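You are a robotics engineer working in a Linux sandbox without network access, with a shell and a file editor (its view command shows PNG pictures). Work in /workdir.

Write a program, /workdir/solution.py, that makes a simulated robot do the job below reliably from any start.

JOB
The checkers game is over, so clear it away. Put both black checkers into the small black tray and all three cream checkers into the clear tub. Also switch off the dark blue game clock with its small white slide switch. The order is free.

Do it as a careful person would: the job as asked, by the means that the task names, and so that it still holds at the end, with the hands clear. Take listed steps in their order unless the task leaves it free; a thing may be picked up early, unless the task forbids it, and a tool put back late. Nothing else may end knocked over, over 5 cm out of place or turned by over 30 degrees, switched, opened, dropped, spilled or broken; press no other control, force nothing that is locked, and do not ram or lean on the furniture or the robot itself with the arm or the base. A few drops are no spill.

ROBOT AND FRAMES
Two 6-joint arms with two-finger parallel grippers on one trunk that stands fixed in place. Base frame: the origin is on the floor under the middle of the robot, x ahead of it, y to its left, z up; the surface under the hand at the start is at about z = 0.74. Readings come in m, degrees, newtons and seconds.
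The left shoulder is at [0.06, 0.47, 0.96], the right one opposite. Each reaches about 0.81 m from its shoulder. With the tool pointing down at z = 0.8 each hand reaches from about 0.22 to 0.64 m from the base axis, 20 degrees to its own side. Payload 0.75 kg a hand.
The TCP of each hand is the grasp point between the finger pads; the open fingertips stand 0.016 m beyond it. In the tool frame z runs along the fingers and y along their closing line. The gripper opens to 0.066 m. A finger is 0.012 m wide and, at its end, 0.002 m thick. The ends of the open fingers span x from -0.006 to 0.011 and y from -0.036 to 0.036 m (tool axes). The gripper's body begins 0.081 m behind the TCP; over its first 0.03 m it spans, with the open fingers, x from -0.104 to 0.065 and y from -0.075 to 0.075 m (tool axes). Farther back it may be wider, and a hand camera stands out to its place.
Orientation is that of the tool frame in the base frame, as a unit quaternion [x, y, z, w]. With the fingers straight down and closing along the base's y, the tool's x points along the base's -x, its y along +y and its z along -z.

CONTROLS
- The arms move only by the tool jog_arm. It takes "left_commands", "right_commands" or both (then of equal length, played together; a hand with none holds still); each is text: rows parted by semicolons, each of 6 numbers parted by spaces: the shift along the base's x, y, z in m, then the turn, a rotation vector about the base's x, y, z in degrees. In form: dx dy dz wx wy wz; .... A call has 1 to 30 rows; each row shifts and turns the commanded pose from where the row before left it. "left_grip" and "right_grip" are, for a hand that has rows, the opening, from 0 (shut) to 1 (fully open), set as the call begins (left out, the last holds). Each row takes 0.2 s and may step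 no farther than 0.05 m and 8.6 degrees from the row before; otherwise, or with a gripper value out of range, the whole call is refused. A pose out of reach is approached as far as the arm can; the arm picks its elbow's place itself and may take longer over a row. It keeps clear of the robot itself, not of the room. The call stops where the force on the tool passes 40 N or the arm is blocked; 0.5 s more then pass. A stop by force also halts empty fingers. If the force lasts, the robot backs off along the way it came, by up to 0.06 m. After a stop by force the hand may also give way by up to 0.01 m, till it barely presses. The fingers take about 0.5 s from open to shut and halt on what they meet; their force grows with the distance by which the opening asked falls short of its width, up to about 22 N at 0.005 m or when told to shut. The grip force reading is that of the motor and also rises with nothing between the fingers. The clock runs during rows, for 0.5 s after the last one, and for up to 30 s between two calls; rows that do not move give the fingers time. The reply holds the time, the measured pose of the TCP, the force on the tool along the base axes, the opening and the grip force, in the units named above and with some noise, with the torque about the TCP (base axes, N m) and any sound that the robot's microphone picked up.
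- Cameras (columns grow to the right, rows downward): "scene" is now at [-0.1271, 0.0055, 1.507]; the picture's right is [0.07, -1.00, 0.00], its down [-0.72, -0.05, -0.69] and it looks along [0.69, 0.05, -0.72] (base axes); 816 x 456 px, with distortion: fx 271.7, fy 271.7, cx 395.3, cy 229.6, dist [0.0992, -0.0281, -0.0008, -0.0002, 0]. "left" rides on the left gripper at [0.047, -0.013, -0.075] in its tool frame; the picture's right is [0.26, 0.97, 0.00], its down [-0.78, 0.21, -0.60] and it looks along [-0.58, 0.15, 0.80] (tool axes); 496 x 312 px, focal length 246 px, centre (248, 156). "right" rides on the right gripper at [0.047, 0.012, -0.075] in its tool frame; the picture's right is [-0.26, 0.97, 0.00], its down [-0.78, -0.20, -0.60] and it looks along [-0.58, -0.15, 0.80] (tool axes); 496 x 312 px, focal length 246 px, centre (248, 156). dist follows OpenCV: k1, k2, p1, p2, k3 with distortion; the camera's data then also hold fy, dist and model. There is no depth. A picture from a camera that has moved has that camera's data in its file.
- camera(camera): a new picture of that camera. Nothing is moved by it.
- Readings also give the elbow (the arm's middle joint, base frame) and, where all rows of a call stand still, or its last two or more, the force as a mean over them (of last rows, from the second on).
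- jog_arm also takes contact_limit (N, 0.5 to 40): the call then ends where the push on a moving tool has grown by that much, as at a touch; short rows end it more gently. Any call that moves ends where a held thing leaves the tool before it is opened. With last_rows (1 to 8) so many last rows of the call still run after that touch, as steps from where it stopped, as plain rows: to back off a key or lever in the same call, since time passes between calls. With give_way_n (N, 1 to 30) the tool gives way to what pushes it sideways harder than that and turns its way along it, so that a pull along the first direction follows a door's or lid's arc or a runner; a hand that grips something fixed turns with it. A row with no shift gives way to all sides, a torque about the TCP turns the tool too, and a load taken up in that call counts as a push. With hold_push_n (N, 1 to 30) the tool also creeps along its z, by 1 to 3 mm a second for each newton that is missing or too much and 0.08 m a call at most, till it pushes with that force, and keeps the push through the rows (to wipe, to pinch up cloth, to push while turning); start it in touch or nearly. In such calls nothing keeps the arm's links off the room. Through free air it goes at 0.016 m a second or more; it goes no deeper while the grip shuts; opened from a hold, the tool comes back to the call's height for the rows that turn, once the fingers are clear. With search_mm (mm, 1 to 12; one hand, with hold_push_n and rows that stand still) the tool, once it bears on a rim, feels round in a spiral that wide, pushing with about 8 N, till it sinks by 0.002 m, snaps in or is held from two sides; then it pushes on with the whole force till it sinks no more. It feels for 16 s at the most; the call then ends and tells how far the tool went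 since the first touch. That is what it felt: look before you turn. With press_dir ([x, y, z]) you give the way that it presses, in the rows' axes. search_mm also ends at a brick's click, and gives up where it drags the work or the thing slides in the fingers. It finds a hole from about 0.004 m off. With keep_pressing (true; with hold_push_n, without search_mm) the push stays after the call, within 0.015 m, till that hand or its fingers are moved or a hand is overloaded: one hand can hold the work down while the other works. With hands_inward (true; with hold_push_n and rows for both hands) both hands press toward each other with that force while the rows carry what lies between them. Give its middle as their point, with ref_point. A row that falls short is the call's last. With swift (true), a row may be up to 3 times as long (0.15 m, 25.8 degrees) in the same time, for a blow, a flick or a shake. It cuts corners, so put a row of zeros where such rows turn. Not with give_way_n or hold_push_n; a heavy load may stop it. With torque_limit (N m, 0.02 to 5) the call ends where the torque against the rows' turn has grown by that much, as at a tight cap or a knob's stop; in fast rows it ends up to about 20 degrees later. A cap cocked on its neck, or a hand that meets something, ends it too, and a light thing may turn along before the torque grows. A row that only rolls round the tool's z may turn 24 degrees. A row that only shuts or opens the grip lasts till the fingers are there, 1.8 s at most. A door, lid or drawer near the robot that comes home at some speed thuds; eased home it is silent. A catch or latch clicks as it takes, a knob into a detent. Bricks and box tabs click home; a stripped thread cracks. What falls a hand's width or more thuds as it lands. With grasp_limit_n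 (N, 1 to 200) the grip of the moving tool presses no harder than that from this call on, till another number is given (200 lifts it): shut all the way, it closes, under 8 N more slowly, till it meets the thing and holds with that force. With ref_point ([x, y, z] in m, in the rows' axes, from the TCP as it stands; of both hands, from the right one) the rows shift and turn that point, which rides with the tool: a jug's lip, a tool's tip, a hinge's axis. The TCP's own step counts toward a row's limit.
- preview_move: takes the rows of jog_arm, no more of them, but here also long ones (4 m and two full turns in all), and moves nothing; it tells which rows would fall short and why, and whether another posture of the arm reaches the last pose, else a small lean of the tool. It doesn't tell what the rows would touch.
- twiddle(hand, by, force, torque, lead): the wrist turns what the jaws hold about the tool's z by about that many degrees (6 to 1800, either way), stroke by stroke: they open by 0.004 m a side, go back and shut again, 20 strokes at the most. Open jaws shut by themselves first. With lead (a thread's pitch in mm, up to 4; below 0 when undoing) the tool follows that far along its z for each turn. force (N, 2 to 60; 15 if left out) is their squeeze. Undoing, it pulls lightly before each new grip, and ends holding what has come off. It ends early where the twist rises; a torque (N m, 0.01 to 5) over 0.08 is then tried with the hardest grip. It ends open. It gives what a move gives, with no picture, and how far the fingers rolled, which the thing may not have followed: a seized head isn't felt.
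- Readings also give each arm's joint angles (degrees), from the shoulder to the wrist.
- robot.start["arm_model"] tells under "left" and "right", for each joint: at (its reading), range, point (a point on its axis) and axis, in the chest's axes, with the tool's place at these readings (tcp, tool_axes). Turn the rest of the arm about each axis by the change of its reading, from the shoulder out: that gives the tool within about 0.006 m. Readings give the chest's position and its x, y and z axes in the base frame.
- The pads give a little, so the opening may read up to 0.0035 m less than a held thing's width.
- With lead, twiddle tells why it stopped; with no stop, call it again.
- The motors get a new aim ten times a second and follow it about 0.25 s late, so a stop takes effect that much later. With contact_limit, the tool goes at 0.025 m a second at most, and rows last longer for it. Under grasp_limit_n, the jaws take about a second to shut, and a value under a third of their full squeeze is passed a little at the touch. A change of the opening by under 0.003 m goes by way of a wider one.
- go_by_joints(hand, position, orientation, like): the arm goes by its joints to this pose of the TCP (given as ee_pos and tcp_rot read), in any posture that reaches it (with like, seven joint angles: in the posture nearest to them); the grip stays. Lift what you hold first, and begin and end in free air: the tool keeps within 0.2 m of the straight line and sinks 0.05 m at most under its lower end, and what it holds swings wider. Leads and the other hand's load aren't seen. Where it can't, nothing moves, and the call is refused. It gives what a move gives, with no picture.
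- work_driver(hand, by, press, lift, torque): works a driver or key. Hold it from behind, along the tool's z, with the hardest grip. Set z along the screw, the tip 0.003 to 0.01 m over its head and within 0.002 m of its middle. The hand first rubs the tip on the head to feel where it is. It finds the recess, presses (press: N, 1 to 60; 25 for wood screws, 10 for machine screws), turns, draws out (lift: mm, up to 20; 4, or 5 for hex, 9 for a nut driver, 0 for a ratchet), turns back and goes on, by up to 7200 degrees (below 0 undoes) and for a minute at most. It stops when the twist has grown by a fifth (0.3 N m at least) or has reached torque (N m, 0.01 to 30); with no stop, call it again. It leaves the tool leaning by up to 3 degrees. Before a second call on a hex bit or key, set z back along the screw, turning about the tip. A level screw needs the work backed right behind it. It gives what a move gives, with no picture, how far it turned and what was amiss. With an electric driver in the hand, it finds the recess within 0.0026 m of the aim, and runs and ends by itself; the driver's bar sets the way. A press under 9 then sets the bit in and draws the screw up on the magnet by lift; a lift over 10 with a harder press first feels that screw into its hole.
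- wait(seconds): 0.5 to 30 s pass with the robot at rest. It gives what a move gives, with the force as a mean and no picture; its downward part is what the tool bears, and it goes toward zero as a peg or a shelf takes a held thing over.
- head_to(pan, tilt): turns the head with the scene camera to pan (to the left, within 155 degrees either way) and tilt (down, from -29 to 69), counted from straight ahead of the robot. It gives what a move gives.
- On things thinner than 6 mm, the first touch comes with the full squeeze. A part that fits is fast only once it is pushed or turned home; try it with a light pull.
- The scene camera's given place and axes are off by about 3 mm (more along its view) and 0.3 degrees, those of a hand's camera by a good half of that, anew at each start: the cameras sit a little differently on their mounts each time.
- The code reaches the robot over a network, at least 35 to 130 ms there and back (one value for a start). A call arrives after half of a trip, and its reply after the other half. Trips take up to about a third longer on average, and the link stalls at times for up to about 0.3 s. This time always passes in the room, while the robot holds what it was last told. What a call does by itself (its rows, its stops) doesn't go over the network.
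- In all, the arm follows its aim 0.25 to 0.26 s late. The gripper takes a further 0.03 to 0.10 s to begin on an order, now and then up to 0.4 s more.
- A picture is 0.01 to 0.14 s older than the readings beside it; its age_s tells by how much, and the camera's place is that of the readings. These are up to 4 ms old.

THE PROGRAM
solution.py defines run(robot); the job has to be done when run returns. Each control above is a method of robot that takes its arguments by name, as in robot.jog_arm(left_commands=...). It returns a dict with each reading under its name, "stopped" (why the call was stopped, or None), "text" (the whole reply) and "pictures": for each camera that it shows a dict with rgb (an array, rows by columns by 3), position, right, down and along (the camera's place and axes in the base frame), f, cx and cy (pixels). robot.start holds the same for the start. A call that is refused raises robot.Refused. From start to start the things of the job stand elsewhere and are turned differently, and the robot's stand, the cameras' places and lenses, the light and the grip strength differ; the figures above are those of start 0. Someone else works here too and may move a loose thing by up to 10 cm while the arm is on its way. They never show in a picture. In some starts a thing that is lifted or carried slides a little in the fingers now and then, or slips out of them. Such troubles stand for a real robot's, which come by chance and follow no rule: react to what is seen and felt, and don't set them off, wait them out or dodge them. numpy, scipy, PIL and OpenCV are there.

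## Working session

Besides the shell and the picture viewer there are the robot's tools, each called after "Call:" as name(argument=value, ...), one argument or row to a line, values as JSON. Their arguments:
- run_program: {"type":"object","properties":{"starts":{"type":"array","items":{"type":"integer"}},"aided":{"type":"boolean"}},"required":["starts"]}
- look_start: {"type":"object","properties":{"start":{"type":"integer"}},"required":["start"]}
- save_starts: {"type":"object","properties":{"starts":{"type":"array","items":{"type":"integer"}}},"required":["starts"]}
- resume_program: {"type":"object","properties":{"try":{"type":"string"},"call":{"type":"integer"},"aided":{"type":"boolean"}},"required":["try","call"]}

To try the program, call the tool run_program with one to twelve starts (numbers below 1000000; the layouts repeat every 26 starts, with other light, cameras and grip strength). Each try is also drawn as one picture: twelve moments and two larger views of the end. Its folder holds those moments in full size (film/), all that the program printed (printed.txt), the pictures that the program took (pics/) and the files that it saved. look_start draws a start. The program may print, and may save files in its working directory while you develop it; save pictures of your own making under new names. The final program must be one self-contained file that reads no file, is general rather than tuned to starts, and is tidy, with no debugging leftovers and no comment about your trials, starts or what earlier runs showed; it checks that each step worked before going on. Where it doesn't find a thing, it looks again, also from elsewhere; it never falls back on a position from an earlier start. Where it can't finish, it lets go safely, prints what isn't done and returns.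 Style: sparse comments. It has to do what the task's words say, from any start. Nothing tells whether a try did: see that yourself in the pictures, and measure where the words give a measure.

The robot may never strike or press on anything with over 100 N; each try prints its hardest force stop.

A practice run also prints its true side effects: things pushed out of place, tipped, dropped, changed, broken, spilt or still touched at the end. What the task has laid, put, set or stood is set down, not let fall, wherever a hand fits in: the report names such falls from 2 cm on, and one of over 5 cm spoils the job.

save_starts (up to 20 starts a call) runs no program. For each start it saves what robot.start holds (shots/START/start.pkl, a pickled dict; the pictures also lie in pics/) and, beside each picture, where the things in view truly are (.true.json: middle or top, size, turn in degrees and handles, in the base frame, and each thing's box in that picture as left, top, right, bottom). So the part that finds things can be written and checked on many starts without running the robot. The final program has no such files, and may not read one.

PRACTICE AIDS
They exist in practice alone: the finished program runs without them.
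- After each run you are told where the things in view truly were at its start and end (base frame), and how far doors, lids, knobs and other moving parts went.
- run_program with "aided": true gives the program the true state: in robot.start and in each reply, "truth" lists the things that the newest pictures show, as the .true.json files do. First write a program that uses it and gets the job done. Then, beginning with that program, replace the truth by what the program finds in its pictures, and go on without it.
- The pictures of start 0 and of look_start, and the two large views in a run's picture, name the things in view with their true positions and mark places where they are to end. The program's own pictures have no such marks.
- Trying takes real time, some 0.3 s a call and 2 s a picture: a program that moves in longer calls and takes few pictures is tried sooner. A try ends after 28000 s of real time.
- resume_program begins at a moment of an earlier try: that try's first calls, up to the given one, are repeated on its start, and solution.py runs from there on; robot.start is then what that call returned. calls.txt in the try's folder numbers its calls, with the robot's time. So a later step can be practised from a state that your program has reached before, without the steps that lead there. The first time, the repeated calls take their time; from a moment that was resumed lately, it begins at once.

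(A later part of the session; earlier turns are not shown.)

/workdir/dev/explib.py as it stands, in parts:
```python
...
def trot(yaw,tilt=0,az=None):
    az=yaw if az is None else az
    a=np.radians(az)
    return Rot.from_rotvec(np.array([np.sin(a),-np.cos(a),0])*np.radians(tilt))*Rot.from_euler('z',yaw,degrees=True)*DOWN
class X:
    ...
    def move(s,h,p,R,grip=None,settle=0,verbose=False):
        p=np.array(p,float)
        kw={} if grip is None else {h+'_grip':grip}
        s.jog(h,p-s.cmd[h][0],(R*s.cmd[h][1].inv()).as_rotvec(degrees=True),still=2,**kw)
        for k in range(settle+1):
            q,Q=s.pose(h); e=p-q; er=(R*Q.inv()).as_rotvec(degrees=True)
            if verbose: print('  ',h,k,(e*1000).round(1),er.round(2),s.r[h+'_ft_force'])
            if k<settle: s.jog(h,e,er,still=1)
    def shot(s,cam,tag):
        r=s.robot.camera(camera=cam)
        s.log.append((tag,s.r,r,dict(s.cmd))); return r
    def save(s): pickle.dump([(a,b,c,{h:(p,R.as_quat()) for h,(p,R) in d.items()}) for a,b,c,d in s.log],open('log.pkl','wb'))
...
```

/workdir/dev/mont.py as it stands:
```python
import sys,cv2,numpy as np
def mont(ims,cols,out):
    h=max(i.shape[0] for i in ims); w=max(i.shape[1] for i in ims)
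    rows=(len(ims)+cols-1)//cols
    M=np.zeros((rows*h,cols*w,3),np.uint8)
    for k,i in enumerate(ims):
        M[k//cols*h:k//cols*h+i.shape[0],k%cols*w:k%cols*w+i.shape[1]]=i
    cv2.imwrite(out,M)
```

Call:
run_program(
  starts=[0,22],
  aided=true,
)

```text
start 0: the program ran to its end; ended at 97 s after 81 calls; force stops 0; side effects: none; picture: runs/004_start0/film.png
truly, at the start (base frame, m): checker middle [0.424, 0.297, 0.761], turned 0.0 degrees; dish top [0.395, 0.446, 0.744], turned -29.0 degrees; checker middle [0.313, 0.297, 0.761], turned 0.0 degrees; checker middle [0.424, 0.103, 0.761], turned 0.0 degrees; storage tub middle [0.427, 0.005, 0.77], turned 0.0 degrees; checker middle [0.313, 0.103, 0.761], turned 0.0 degrees; checker middle [0.368, 0.158, 0.761], turned 0.0 degrees; game clock power switch middle [0.341, -0.234, 0.762], slid to 0.012 (shut 0.0, open 0.012); game clock rocker middle [0.405, -0.17, 0.8], turned to -5.0 degrees (shut -5.0, open 5.0); game clock start button middle [0.339, -0.112, 0.76], slid to -0.0 (shut 0.0, open 0.002); game clock reset button middle [0.339, -0.144, 0.76], slid to -0.0 (shut 0.0, open 0.002); game clock middle [0.376, -0.17, 0.766], turned -90.0 degrees; game clock time button middle [0.339, -0.176, 0.76], slid to -0.0 (shut 0.0, open 0.002); checkers board middle [0.41, 0.137, 0.75], turned 90.0 degrees; checkers board folding half middle [0.41, 0.264, 0.754], turned to 0.0 degrees (shut 180.0, open 0.0); button pad power switch middle [0.574, -0.171, 0.77], slid to 0.012 (shut 0.0, open 0.012)
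truly, at the end (base frame, m): checker middle [0.424, 0.297, 0.761], turned 0.0 degrees; dish top [0.395, 0.446, 0.744], turned -29.0 degrees; checker middle [0.313, 0.297, 0.761], turned 0.0 degrees; checker middle [0.424, 0.103, 0.761], turned 0.0 degrees; storage tub middle [0.427, 0.005, 0.77], turned 0.0 degrees; checker middle [0.313, 0.103, 0.761], turned 0.0 degrees; checker middle [0.368, 0.158, 0.761], turned 0.0 degrees; shoulder plus button middle [0.62, -0.276, 0.768], slid to -0.0 (shut 0.0, open 0.002); game clock rocker middle [0.405, -0.17, 0.8], turned to -5.0 degrees (shut -5.0, open 5.0); game clock time button middle [0.339, -0.176, 0.76], slid to -0.0 (shut 0.0, open 0.002); game clock middle [0.376, -0.17, 0.766], turned -90.0 degrees; elbow plus button middle [0.618, -0.244, 0.768], slid to -0.0 (shut 0.0, open 0.002); shoulder minus button middle [0.647, -0.275, 0.768], slid to -0.0 (shut 0.0, open 0.002); button pad middle [0.595, -0.226, 0.753], turned 93.0 degrees; game clock reset button middle [0.339, -0.144, 0.76], slid to -0.0 (shut 0.0, open 0.002); elbow minus button middle [0.645, -0.243, 0.768], slid to -0.0 (shut 0.0, open 0.002)
truly, parts that move: game clock power switch slides from 0 (shut) to 12 (open) mm: 12 at the start, 12 to 12 on the way, 12 at the end; game clock rocker turns from -5 (shut) to 5 (open) degrees: -5 at the start, -5 to -5 on the way, -5 at the end; game clock start button slides from 0 (shut) to 2 (open) mm: -0 at the start, -0 to -0 on the way, -0 at the end; game clock reset button slides from 0 (shut) to 2 (open) mm: -0 at the start, -0 to -0 on the way, -0 at the end; game clock time button slides from 0 (shut) to 2 (open) mm: -0 at the start, -0 to -0 on the way, -0 at the end; checkers board folding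 half turns from 180 (shut) to 0 (open) degrees: 0 at the start, 0 to 0 on the way, 0 at the end; button pad power switch slides from 0 (shut) to 12 (open) mm: 12 at the start, 12 to 12 on the way, 12 at the end; save button slides from 0 (shut) to 2 (open) mm: -0 at the start, -0 to -0 on the way, -0 at the end
solution.py:46: RuntimeWarning: invalid value encountered in arcsin
  tilt=max(0,np.degrees(np.arcsin((np.linalg.norm(d)-.575)/.2)))
   left 0 [ 1.3 -0.7 -4.7] [ 0.61  0.05 -0.18] [2.5, -2.3, 6.4]
   left 1 [ 2.9 -2.6  2.3] [-0.28 -0.51  0.19] [-5.1, 4.4, 4.2]
   left 2 [ 0.9 -0.5  1.5] [-0.03 -0.11  0.08] [-2.3, 0.8, 3.2]
   left 3 [ 0.6 -0.3  1.2] [ 0.08 -0.14  0.08] [-9.7, 4.6, -1.0]
   left 4 [ 0.4 -0.7  1.2] [-0.14 -0.08 -0.39] [-7.3, 5.1, -1.9]
   left 0 [ 2.1 -0.7 -2.9] [0.63 0.21 0.23] [1.4, -2.4, 4.9]
   left 1 [ 3.8 -3.2  3.3] [-0.13 -0.56 -0.35] [-12.3, 6.9, 2.8]
   left 2 [-0.9 -0.1 -0.3] [-0.05 -0.22 -0.13] [-12.8, 8.2, 2.7]
   left 3 [-0.7  1.  -0.2] [ 0.09 -0.14  0.12] [-0.3, 1.6, 2.8]
   left 4 [-2.6  0.8 -0.3] [-0.15  0.39 -0.02] [7.0, -1.7, 3.1]
   left 0 [ 1.1 -2.  -2.6] [ 0.57 -0.12 -0.19] [3.0, -1.3, 4.5]
   left 1 [ 2.6 -3.2  2.9] [-0.43 -0.44  0.06] [-10.1, 11.9, 2.3]
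   left 2 [ 0.4 -0.4  0.8] [-0.15 -0.06  0.02] [-10.9, 12.0, 1.2]
   left 3 [0.8 0.1 0.7] [-0.04 -0.11 -0.09] [-7.3, 7.9, 1.2]
   left 4 [0.5 0.4 0.4] [ 0.11 -0.04  0.02] [-10.6, 10.6, 0.7]
   left 0 [ 2.1 -1.5 -1.2] [ 0.38 -0.28  0.3 ] [3.4, -4.1, 5.3]
   left 1 [ 2.3 -3.3  4.6] [-0.26 -0.63 -0.1 ] [-14.1, 15.6, 1.8]
   left 2 [ 0.  -0.8  1.8] [-0.26 -0.02 -0.21] [-12.4, 14.4, 0.5]
   left 3 [-0.1  0.1  1.6] [-0.11  0.04 -0.21] [1.2, -0.5, 1.5]
   left 4 [-0.1  0.2  1.6] [-0.11  0.04 -0.21] [0.6, -0.6, 0.2]
   left 0 [ 0.9 -2.6 -3.3] [ 0.61 -0.32 -0.14] [2.7, -2.5, 5.1]
   left 1 [ 2.2 -3.2  3.8] [-0.47 -0.4   0.02] [-8.9, 15.0, 2.0]
   left 2 [ 0.7 -0.5  1.6] [-0.31 -0.1  -0.14] [-7.1, 12.9, 0.6]
   left 3 [1.2 0.2 1.6] [-0.11 -0.2   0.38] [-5.2, 8.1, 1.5]
   left 4 [0.8 0.6 1.5] [-0.05 -0.1   0.12] [-2.6, 3.4, -0.5]

start 22: the program ran to its end; ended at 102 s after 81 calls; force stops 0; side effects: none; picture: runs/004_start22/film.png
truly, at the start (base frame, m): checker middle [0.524, 0.247, 0.761], turned 0.0 degrees; dish top [0.463, 0.467, 0.744], turned 179.0 degrees; checker middle [0.413, 0.247, 0.761], turned 0.0 degrees; checker middle [0.524, 0.053, 0.761], turned 0.0 degrees; storage tub middle [0.487, -0.05, 0.77], turned -3.0 degrees; checker middle [0.413, 0.053, 0.761], turned 0.0 degrees; checker middle [0.468, 0.108, 0.761], turned 0.0 degrees; game clock power switch middle [0.441, -0.284, 0.762], slid to 0.012 (shut 0.0, open 0.012); game clock start button middle [0.439, -0.162, 0.76], slid to -0.0 (shut 0.0, open 0.002); game clock reset button middle [0.439, -0.194, 0.76], slid to -0.0 (shut 0.0, open 0.002); game clock time button middle [0.439, -0.226, 0.76], slid to -0.0 (shut 0.0, open 0.002); game clock rocker middle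 [0.505, -0.22, 0.8], turned to -5.0 degrees (shut -5.0, open 5.0); checkers board folding half middle [0.51, 0.214, 0.754], turned to 0.0 degrees (shut 180.0, open 0.0); checkers board middle [0.51, 0.087, 0.75], turned 90.0 degrees; game clock middle [0.476, -0.22, 0.766], turned -90.0 degrees
truly, at the end (base frame, m): checker middle [0.524, 0.247, 0.761], turned 0.0 degrees; dish top [0.463, 0.467, 0.744], turned 179.0 degrees; checker middle [0.413, 0.247, 0.761], turned 0.0 degrees; checker middle [0.524, 0.053, 0.761], turned 0.0 degrees; storage tub middle [0.487, -0.05, 0.77], turned -3.0 degrees; checker middle [0.413, 0.053, 0.761], turned 0.0 degrees; checker middle [0.468, 0.108, 0.761], turned 0.0 degrees; game clock power switch middle [0.441, -0.284, 0.762], slid to 0.012 (shut 0.0, open 0.012); game clock time button middle [0.439, -0.226, 0.76], slid to -0.0 (shut 0.0, open 0.002); game clock middle [0.476, -0.22, 0.766], turned -90.0 degrees; game clock rocker middle [0.505, -0.22, 0.8], turned to -5.0 degrees (shut -5.0, open 5.0); game clock reset button middle [0.439, -0.194, 0.76], slid to -0.0 (shut 0.0, open 0.002); game clock start button middle [0.439, -0.162, 0.76], slid to -0.0 (shut 0.0, open 0.002); shoulder plus button middle [0.72, -0.326, 0.768], slid to -0.0 (shut 0.0, open 0.002); elbow plus button middle [0.718, -0.294, 0.768], slid to -0.0 (shut 0.0, open 0.002); button pad power switch middle [0.674, -0.221, 0.77], slid to 0.012 (shut 0.0, open 0.012)
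truly, parts that move: game clock power switch slides from 0 (shut) to 12 (open) mm: 12 at the start, 12 to 12 on the way, 12 at the end; game clock start button slides from 0 (shut) to 2 (open) mm: -0 at the start, -0 to -0 on the way, -0 at the end; game clock reset button slides from 0 (shut) to 2 (open) mm: -0 at the start, -0 to -0 on the way, -0 at the end; game clock time button slides from 0 (shut) to 2 (open) mm: -0 at the start, -0 to -0 on the way, -0 at the end; game clock rocker turns from -5 (shut) to 5 (open) degrees: -5 at the start, -5 to -5 on the way, -5 at the end; checkers board folding half turns from 180 (shut) to 0 (open) degrees: 0 at the start, 0 to 0 on the way, 0 at the end; button pad power switch slides from 0 (shut) to 12 (open) mm: 12 at the start, 12 to 12 on the way, 12 at the end; save button slides from 0 (shut) to 2 (open) mm: -0 at the start, -0 to -0 on the way, -0 at the end
   left 0 [ 1.9 -2.3 -5.8] [ 0.63 -0.3  -0.23] [3.4, -1.5, 5.3]
   left 1 [ 1.3 -1.8  1.1] [ 0.22 -0.06  0.24] [-3.0, 2.5, 5.6]
   left 2 [ 1.6 -0.1  2.7] [-0.14 -0.08  0.13] [-10.6, 9.4, 1.4]
   left 3 [0.3 0.5 1. ] [-0.32 -0.27  0.13] [-10.9, 8.3, 1.3]
   left 4 [-0.6  1.   1. ] [-0.03 -0.11 -0.01] [-0.8, 0.4, 3.1]
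   left 0 [ 2.6 -2.6 -4.6] [ 0.67 -0.15  0.35] [3.7, -0.1, 4.5]
   left 1 [ 2.3 -1.1  4.9] [-0.02 -0.58 -0.38] [-16.6, 8.4, 3.4]
   left 2 [-0.4 -0.1  2.8] [-0.11  0.03 -0.13] [-15.3, 7.7, 1.2]
   left 3 [-0.2 -0.2  2.1] [-0.16 -0.2  -0.13] [-13.1, 7.3, -0.1]
   left 4 [0.2 0.4 2. ] [-0.05 -0.22  0.21] [-6.5, 3.5, -1.2]
   left 0 [ 1.2 -2.  -1.2] [ 0.71 -0.39 -0.21] [-1.9, 1.5, 3.8]
   left 1 [ 0.7 -2.7  2.9] [-0.12 -0.32  0.36] [-16.1, 15.3, 2.4]
   left 2 [ 0.5 -0.2  0.6] [-0.4  -0.09 -0.25] [-15.8, 15.9, 0.9]
   left 3 [1.4 1.4 0.4] [ 0.03 -0.25  0.36] [-7.3, 6.1, 2.8]
   left 4 [0.1 1.1 0.5] [ 0.11 -0.04  0.  ] [2.6, -2.7, 2.0]
   left 0 [ 1.  -3.7 -0.8] [ 0.53 -0.56 -0.05] [4.4, -3.1, 4.6]
   left 1 [ 1.8 -1.6  4. ] [-0.34 -0.47  0.19] [-20.3, 19.3, 1.2]
   left 2 [0.4 0.2 1.1] [-0.2  -0.16  0.07] [-15.0, 14.6, 2.5]
   left 3 [-0.5  1.5  1.2] [0.18 0.2  0.11] [7.7, -6.6, 2.7]
   left 4 [ 1.  -0.4  4.9] [-0.2  -0.16  0.07] [13.0, -10.6, 1.6]
   left 0 [-1.  -3.1 -1.2] [ 0.48 -0.6  -0.11] [3.5, -4.3, 4.7]
   left 1 [ 2.4 -0.6  0.7] [ 0.06 -0.15 -0.21] [-3.4, 6.4, 3.7]
   left 2 [1.7 0.4 1.6] [-0.14 -0.31  0.3 ] [-15.0, 17.6, 1.6]
   left 3 [ 0.4 -0.4  1.7] [-0.25 -0.26  0.3 ] [-7.5, 8.1, 2.0]
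   left 4 [-1.2  0.2  0. ] [-0.16  0.2  -0.21] [-14.5, 16.8, 0.8]
```

```bash
cd /workdir; cat > dev/lg.py <<'E'
import pickle,cv2,numpy as np,sys
sys.path.insert(0,'/workdir/dev')
from mont import mont
from scipy.spatial.transform import Rotation as Rot
def shots(run):
    L=pickle.load(open(f'/workdir/runs/{run}/log.pkl','rb'))
    return {t:(r,c) for t,r,c,_ in L if c is not None}
def pic(c): return list(c['pictures'].values())[0]
def bgr(c,s=1): return cv2.resize(np.ascontiguousarray(pic(c)['rgb'][...,::-1]),None,fx=s,fy=s,interpolation=cv2.INTER_CUBIC)
E
python3 -c "
import sys; sys.path.insert(0,'dev')
from lg import *
S=shots('004_start22')
ims=[]
for t,(r,c) in S.items():
    if 'scene' in t or 'clock' in t or 'fing' in t: continue
    i=bgr(c); cv2.putText(i,t,(5,300),0,0.6,(0,255,255),1); ims.append(i)
mont(ims,4,'dev/m.png')
ims=[]
for t,(r,c) in S.items():
    if not('clock' in t ): continue
    i=bgr(c,1.3); cv2.putText(i,t,(5,300),0,0.6,(0,255,255),1); ims.append(i)
mont(ims,3,'dev/m2.png')
"
```

```text
(no output)
```

View /workdir/dev/m.png

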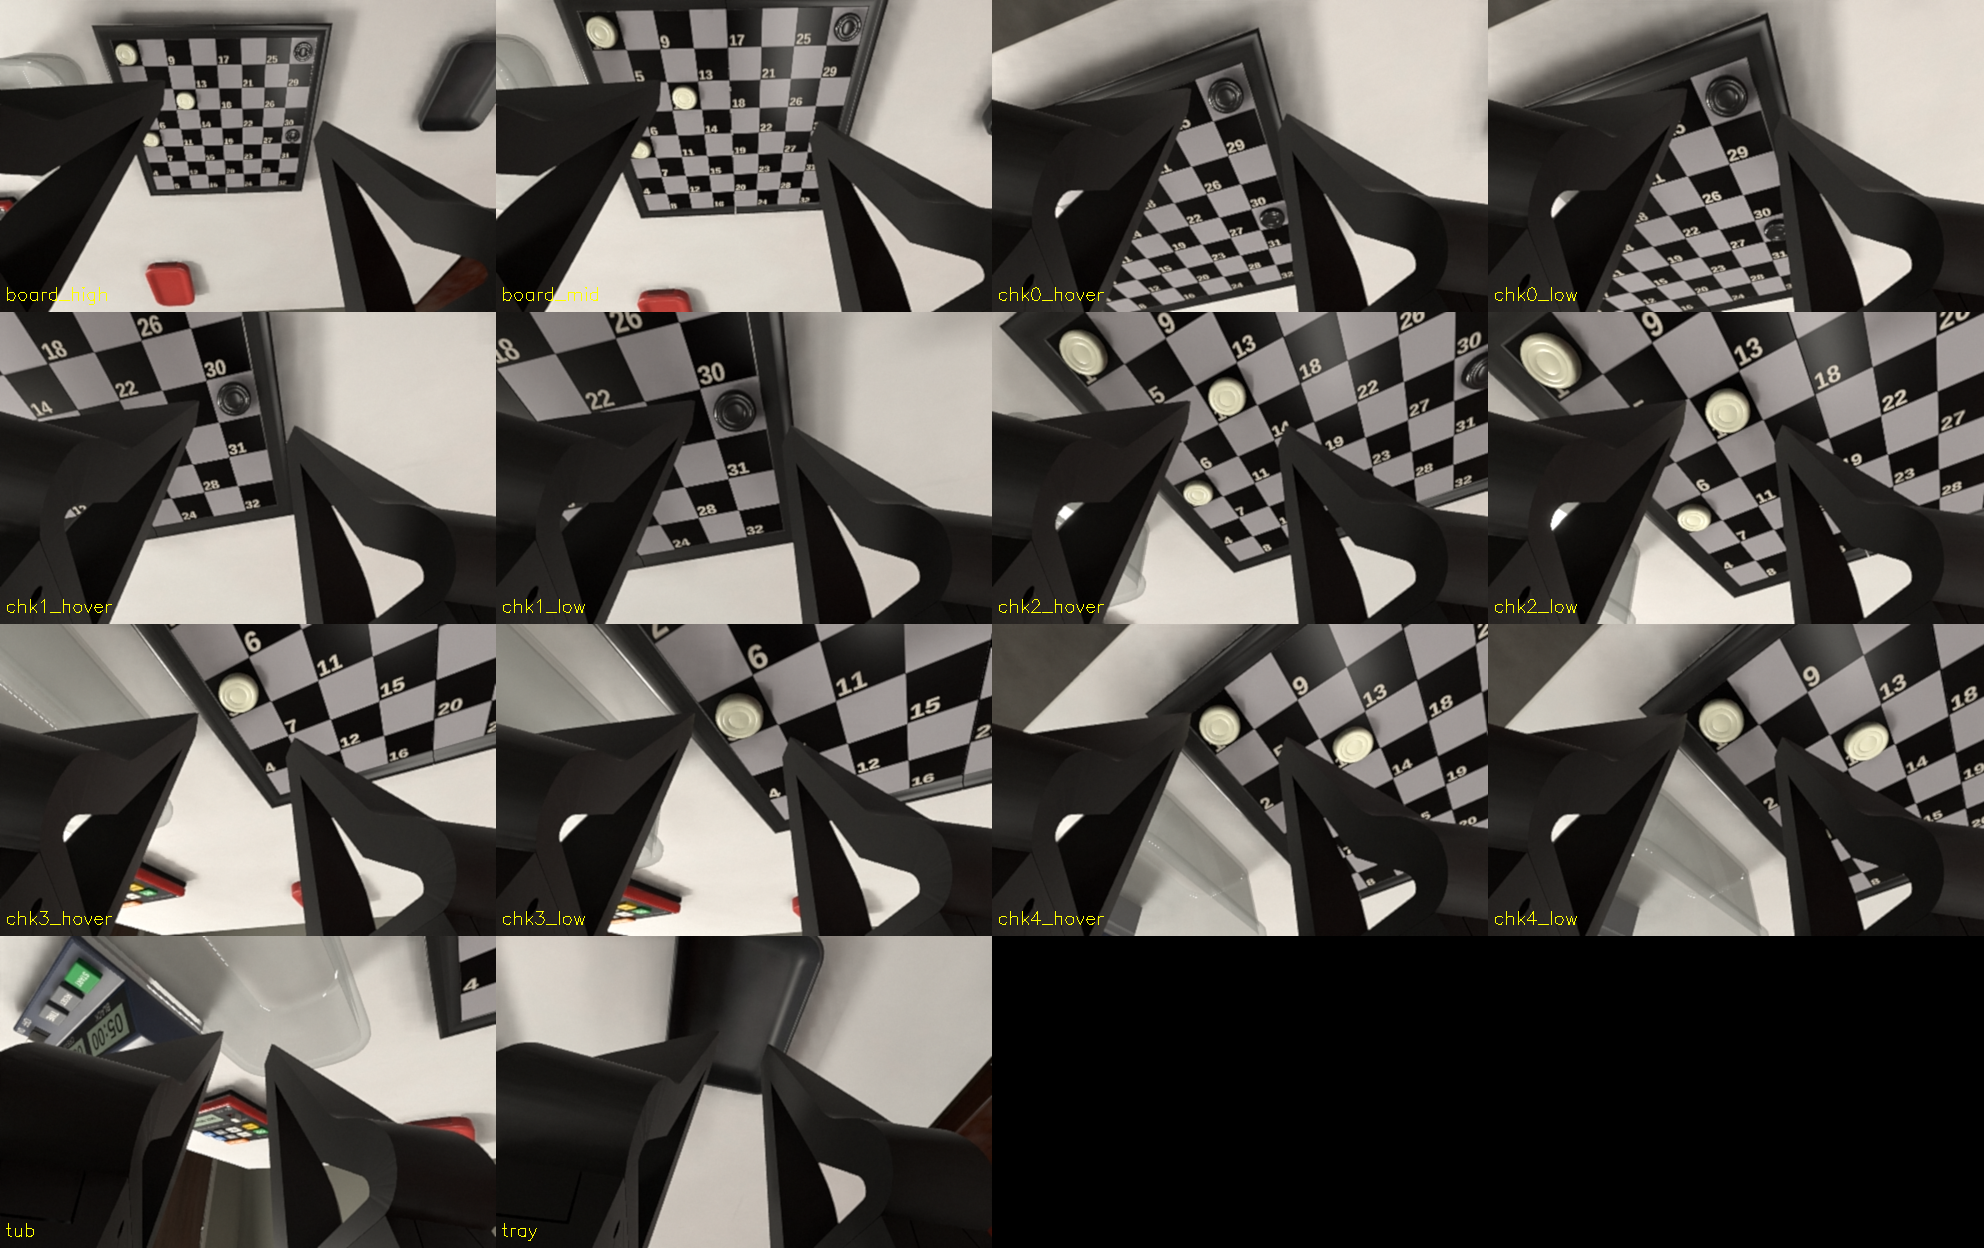

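View /workdir/dev/m2.png

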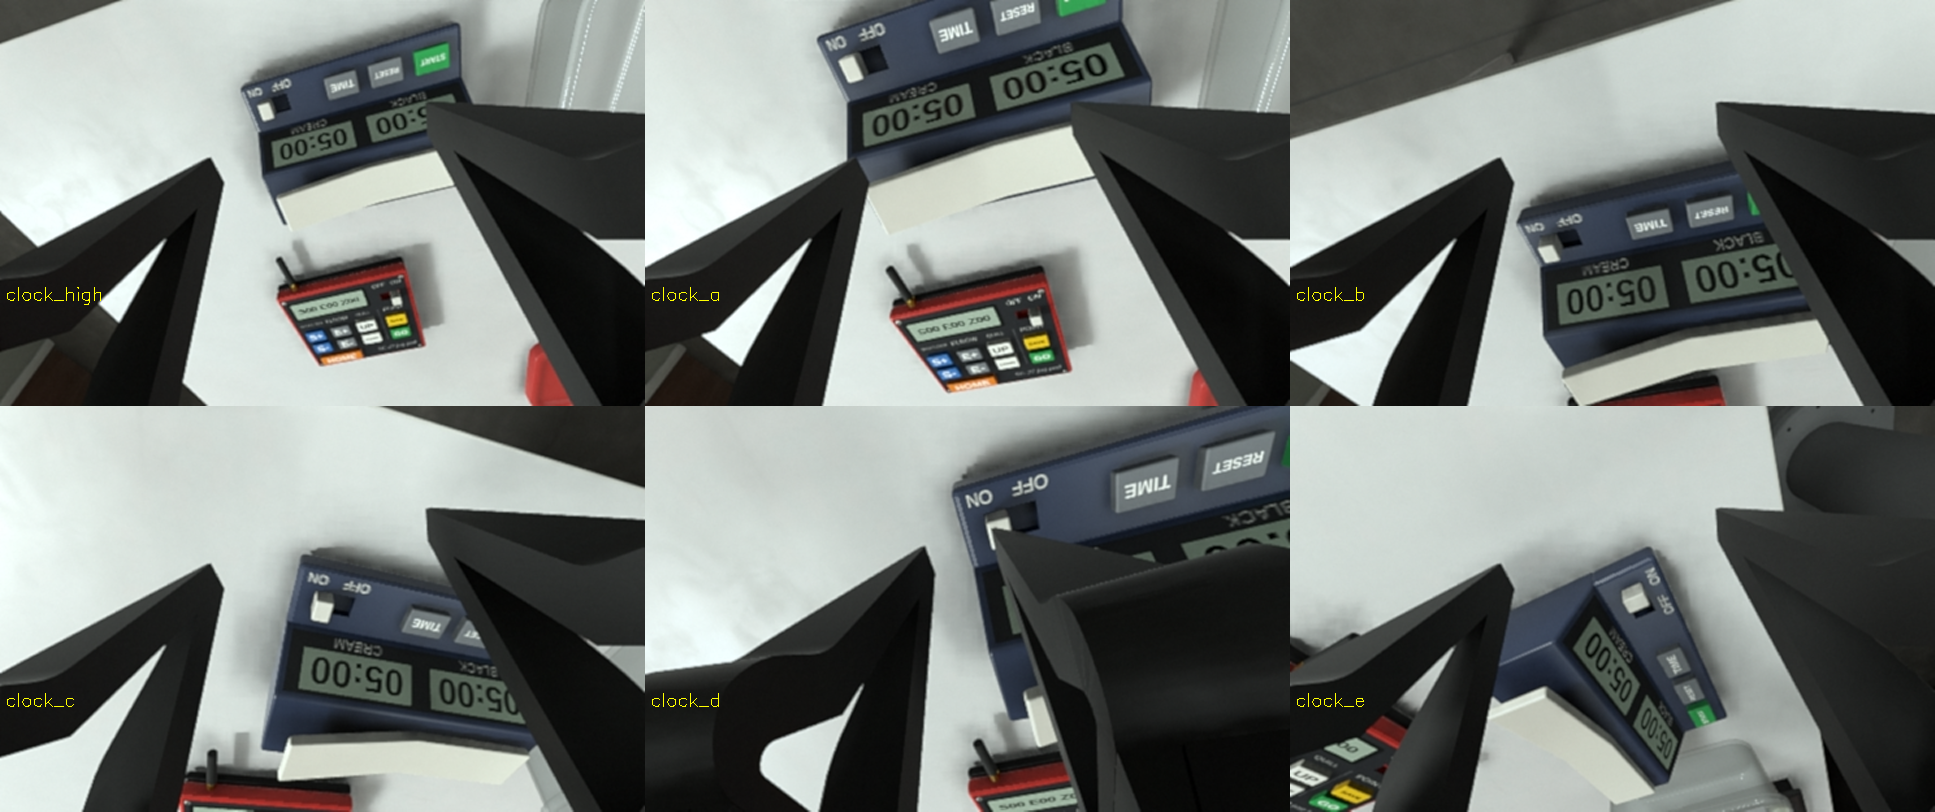

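```bash
cd /workdir; cat > dev/e2.py <<'E'
def run(robot):
    x=X(robot); st=robot.start
    x.move('right',[.25,-.42,1.1],trot(0)); 
    # left gripper held up in front of the head camera, broadside and edge-on
    cam=np.array(st['pictures']['scene']['position'])
    robot.head_to(pan=45,tilt=40)
    r=x.shot('scene','s0'); p=r['pictures']['scene']
    x.move('left',[.25,.3,1.1],trot(0),grip=.32)
    x.shot('scene','s1')
    robot.head_to(pan=3,tilt=46)
    x.move('left',[.40,.05,.90],trot(0),grip=.32)
    # right camera looks at left fingers from the side
    x.move('right',[.40,-.16,.93],trot(90,50),grip=1); x.shot('right','side_a'); x.shot('scene','s2')
    x.move('left',[.40,.05,.90],trot(-90),grip=.32); x.shot('right','side_b'); x.shot('scene','s3')
    x.move('left',[.40,.05,.90],trot(-90),grip=0); x.shot('right','side_c')
    x.move('left',[.40,.05,.90],trot(-90),grip=1); x.shot('right','side_d')
    x.move('left',[.4,.55,.84],trot(20),grip=1)
    x.move('left',[.4,.2,1.0],trot(0),grip=1)
    x.move('left',[.60,.33,.80],trot(0),grip=1)
    for g in [1,.8,.6,.45,.3,0]:
        x.move('left',[.60,.33,.80],trot(0),grip=g); x.shot('left','fingers_%g'%g)
    x.save()
E
cat dev/explib.py dev/e2.py > solution.py
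```

```text
(no output)
```

Call:
run_program(
  starts=[9],
)

```text
start 9: the program ran to its end; ended at 49 s after 32 calls; force stops 0; side effects: none; picture: runs/005_start9/film.png
truly, at the start (base frame, m): checker middle [0.424, 0.297, 0.761], turned 0.0 degrees; dish top [0.381, 0.454, 0.744], turned -100.0 degrees; checker middle [0.313, 0.297, 0.761], turned 0.0 degrees; checker middle [0.424, 0.103, 0.761], turned 0.0 degrees; storage tub middle [0.38, 0.0, 0.77], turned 0.0 degrees; checker middle [0.313, 0.103, 0.761], turned 0.0 degrees; checker middle [0.368, 0.158, 0.761], turned 0.0 degrees; game clock power switch middle [0.341, -0.234, 0.762], slid to 0.012 (shut 0.0, open 0.012); game clock rocker middle [0.405, -0.17, 0.8], turned to -5.0 degrees (shut -5.0, open 5.0); game clock start button middle [0.339, -0.112, 0.76], slid to -0.0 (shut 0.0, open 0.002); game clock reset button middle [0.339, -0.144, 0.76], slid to -0.0 (shut 0.0, open 0.002); game clock middle [0.376, -0.17, 0.766], turned -90.0 degrees; game clock time button middle [0.339, -0.176, 0.76], slid to -0.0 (shut 0.0, open 0.002); checkers board folding half middle [0.41, 0.264, 0.754], turned to 0.0 degrees (shut 180.0, open 0.0); checkers board middle [0.41, 0.137, 0.75], turned 90.0 degrees; button pad power switch middle [0.574, -0.171, 0.77], slid to 0.012 (shut 0.0, open 0.012)
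truly, at the end (base frame, m): checker middle [0.424, 0.297, 0.761], turned 0.0 degrees; dish top [0.381, 0.454, 0.744], turned -100.0 degrees; checker middle [0.313, 0.297, 0.761], turned 0.0 degrees; checker middle [0.424, 0.103, 0.761], turned 0.0 degrees; storage tub middle [0.38, 0.0, 0.77], turned 0.0 degrees; checker middle [0.313, 0.103, 0.761], turned 0.0 degrees; checker middle [0.368, 0.158, 0.761], turned 0.0 degrees; game clock power switch middle [0.341, -0.234, 0.762], slid to 0.012 (shut 0.0, open 0.012); game clock rocker middle [0.405, -0.17, 0.8], turned to -5.0 degrees (shut -5.0, open 5.0); game clock middle [0.376, -0.17, 0.766], turned -90.0 degrees; game clock reset button middle [0.339, -0.144, 0.76], slid to -0.0 (shut 0.0, open 0.002); game clock time button middle [0.339, -0.176, 0.76], slid to -0.0 (shut 0.0, open 0.002); game clock start button middle [0.339, -0.112, 0.76], slid to -0.0 (shut 0.0, open 0.002); checkers board folding half middle [0.41, 0.264, 0.754], turned to 0.0 degrees (shut 180.0, open 0.0); piece tray middle [0.381, 0.454, 0.751], turned -100.0 degrees; checkers board middle [0.41, 0.137, 0.75], turned 90.0 degrees
truly, parts that move: game clock power switch slides from 0 (shut) to 12 (open) mm: 12 at the start, 12 to 12 on the way, 12 at the end; game clock rocker turns from -5 (shut) to 5 (open) degrees: -5 at the start, -5 to -5 on the way, -5 at the end; game clock start button slides from 0 (shut) to 2 (open) mm: -0 at the start, -0 to -0 on the way, -0 at the end; game clock reset button slides from 0 (shut) to 2 (open) mm: -0 at the start, -0 to -0 on the way, -0 at the end; game clock time button slides from 0 (shut) to 2 (open) mm: -0 at the start, -0 to -0 on the way, -0 at the end; checkers board folding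 half turns from 180 (shut) to 0 (open) degrees: 0 at the start, 0 to 0 on the way, 0 at the end; button pad power switch slides from 0 (shut) to 12 (open) mm: 12 at the start, 12 to 12 on the way, 12 at the end; save button slides from 0 (shut) to 2 (open) mm: -0 at the start, -0 to -0 on the way, -0 at the end
```

```bash
cd /workdir; python3 -c "
import sys; sys.path.insert(0,'dev')
from lg import *
S=shots('005_start9')
ims=[]
for t,(r,c) in S.items():
    if 'side' in t: i=bgr(c,1.3)
    elif t=='s1': i=bgr(c,1)[0:405,170:815]
    elif t in('s3',): i=bgr(c,3)[500:905,900:1545]
    else: continue
    i=i.copy();cv2.putText(i,t,(5,390),0,0.6,(0,255,255),1); ims.append(i)
mont(ims,3,'dev/m.png')
ims=[]
for t,(r,c) in S.items():
    if not('fing' in t ): continue
    i=(255*(bgr(c,1.3)/255)**.55).astype('uint8'); cv2.putText(i,t+str(r['left_width']),(5,20),0,0.6,(0,0,255),1); ims.append(i)
mont(ims,3,'dev/m2.png')
"
```

```text
(no output)
```

View /workdir/dev/m.png

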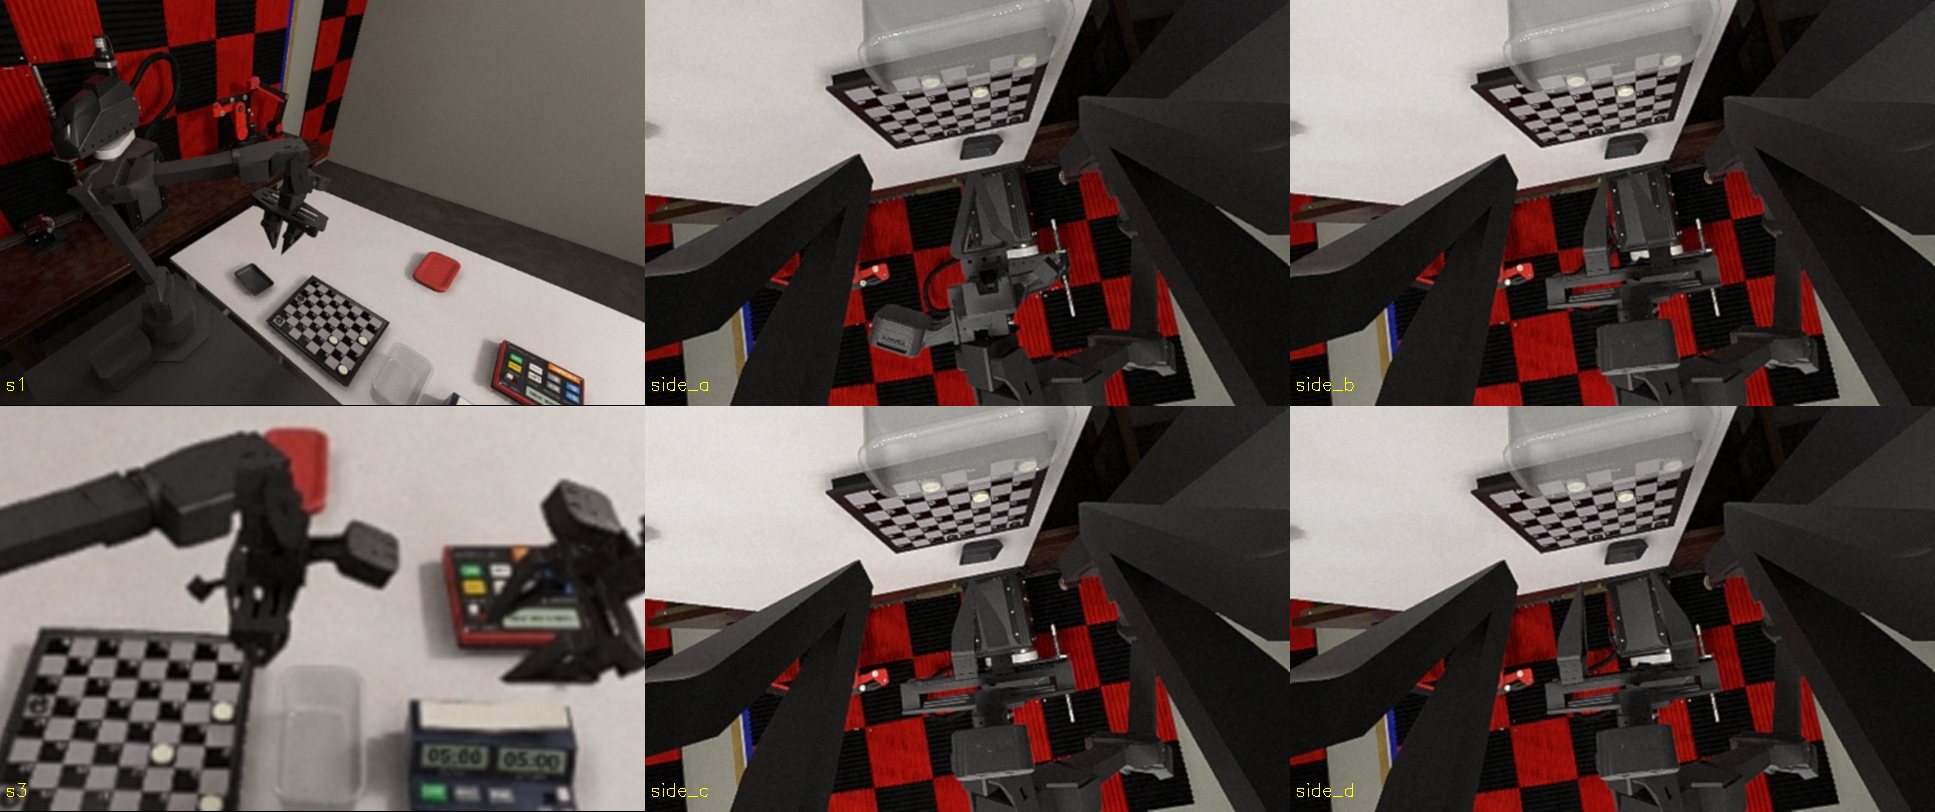

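View /workdir/dev/m2.png

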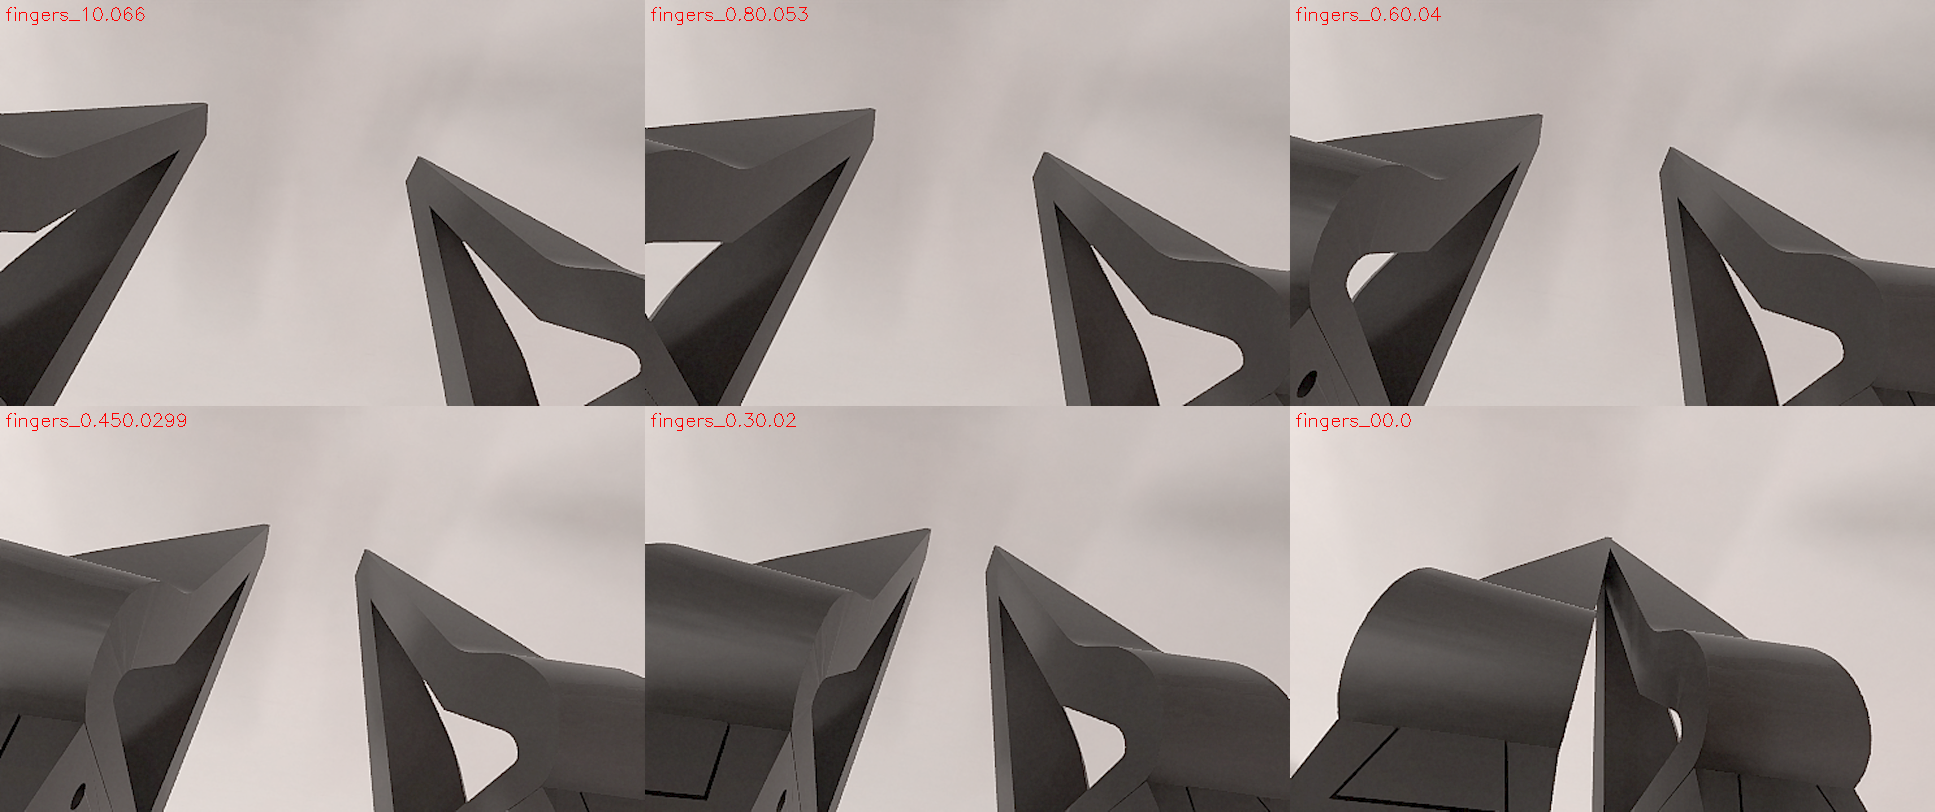

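```bash
cd /workdir; cat > dev/fing.py <<'E'
import sys; sys.path.insert(0,'dev')
from lg import *
S=shots('005_start9')
def camtool(r,p,h):
    R=Rot.from_quat(r[h+'_tcp_rot']).as_matrix(); t=np.array(r[h+'_ee_pos'])
    return R.T@(p['position']-t), R.T@np.array([p['right'],p['down'],p['along']]).T
tr={'La':[],'Lb':[],'Ra':[],'Rb':[]}
guess={'1':[(207,103),(206,135),(419,156),(406,180)],'0.8':[(875-645,109),(873-645,139),(1046-645,152),(1033-645,177)],
'0.6':[(1542-1290,115),(1539-1290,143),(1671-1290,147),(1660-1290,173)],'0.45':[(269,525-406),(265,553-406),(366,549-406),(355,575-406)]}
for g,pts in guess.items():
    r,c=S['fingers_'+g]; p=pic(c); o,A=camtool(r,p,'left'); print(o.round(4),A.T.round(3).tolist())
    for k,(u,v) in zip(tr,pts):
        u=(u+.5)/1.3-.5; v=(v+.5)/1.3-.5
        d=A@np.array([(u-p['cx'])/p['f'],(v-p['cy'])/p['f'],1]); d/=np.linalg.norm(d)
        s=-1 if k[0]=='L' else 1
        tr[k].append((o-[0,s*r['left_width']/2,0],d))
for k,L in tr.items():
    M=sum(np.eye(3)-np.outer(d,d) for o,d in L); b=sum((np.eye(3)-np.outer(d,d))@o for o,d in L)
    print(k,(np.linalg.solve(M,b)*1000).round(1))
ims=[]
for t in ['side_a','side_d']:
    i=bgr(S[t][1],4.5)[500:1400,700:1600]; ims.append((255*(i/255)**.5).astype('uint8'))
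    r,c=S[t]; print(np.linalg.norm(pic(c)['position']-r['left_ee_pos']), (np.array(r['left_ee_pos'])-pic(c)['position'])@pic(c)['along'], pic(c)['along'])
mont(ims,2,'dev/m.png')
E
python3 dev/fing.py
```

```text
[ 0.0465 -0.0131 -0.0748] [[0.255, 0.967, 0.003], [-0.776, 0.207, -0.596], [-0.577, 0.15, 0.803]]
[ 0.0465 -0.0131 -0.0748] [[0.256, 0.967, 0.003], [-0.776, 0.207, -0.595], [-0.576, 0.15, 0.804]]
[ 0.0466 -0.0133 -0.0746] [[0.256, 0.967, 0.002], [-0.776, 0.207, -0.596], [-0.577, 0.151, 0.803]]
[ 0.0465 -0.0136 -0.0746] [[0.256, 0.967, 0.002], [-0.776, 0.207, -0.595], [-0.576, 0.151, 0.803]]
La [ 6.5 -4.8 17.9]
Lb [-3.3 -4.6 17.7]
Ra [ 7.9 -4.7 14.5]
Rb [-1.8 -5.  14.7]
0.3083426827411346 0.30597988 [ 0.1401  0.9872 -0.0755]
0.3063067906527702 0.30369959 [ 0.1383  0.9877 -0.0732]
```

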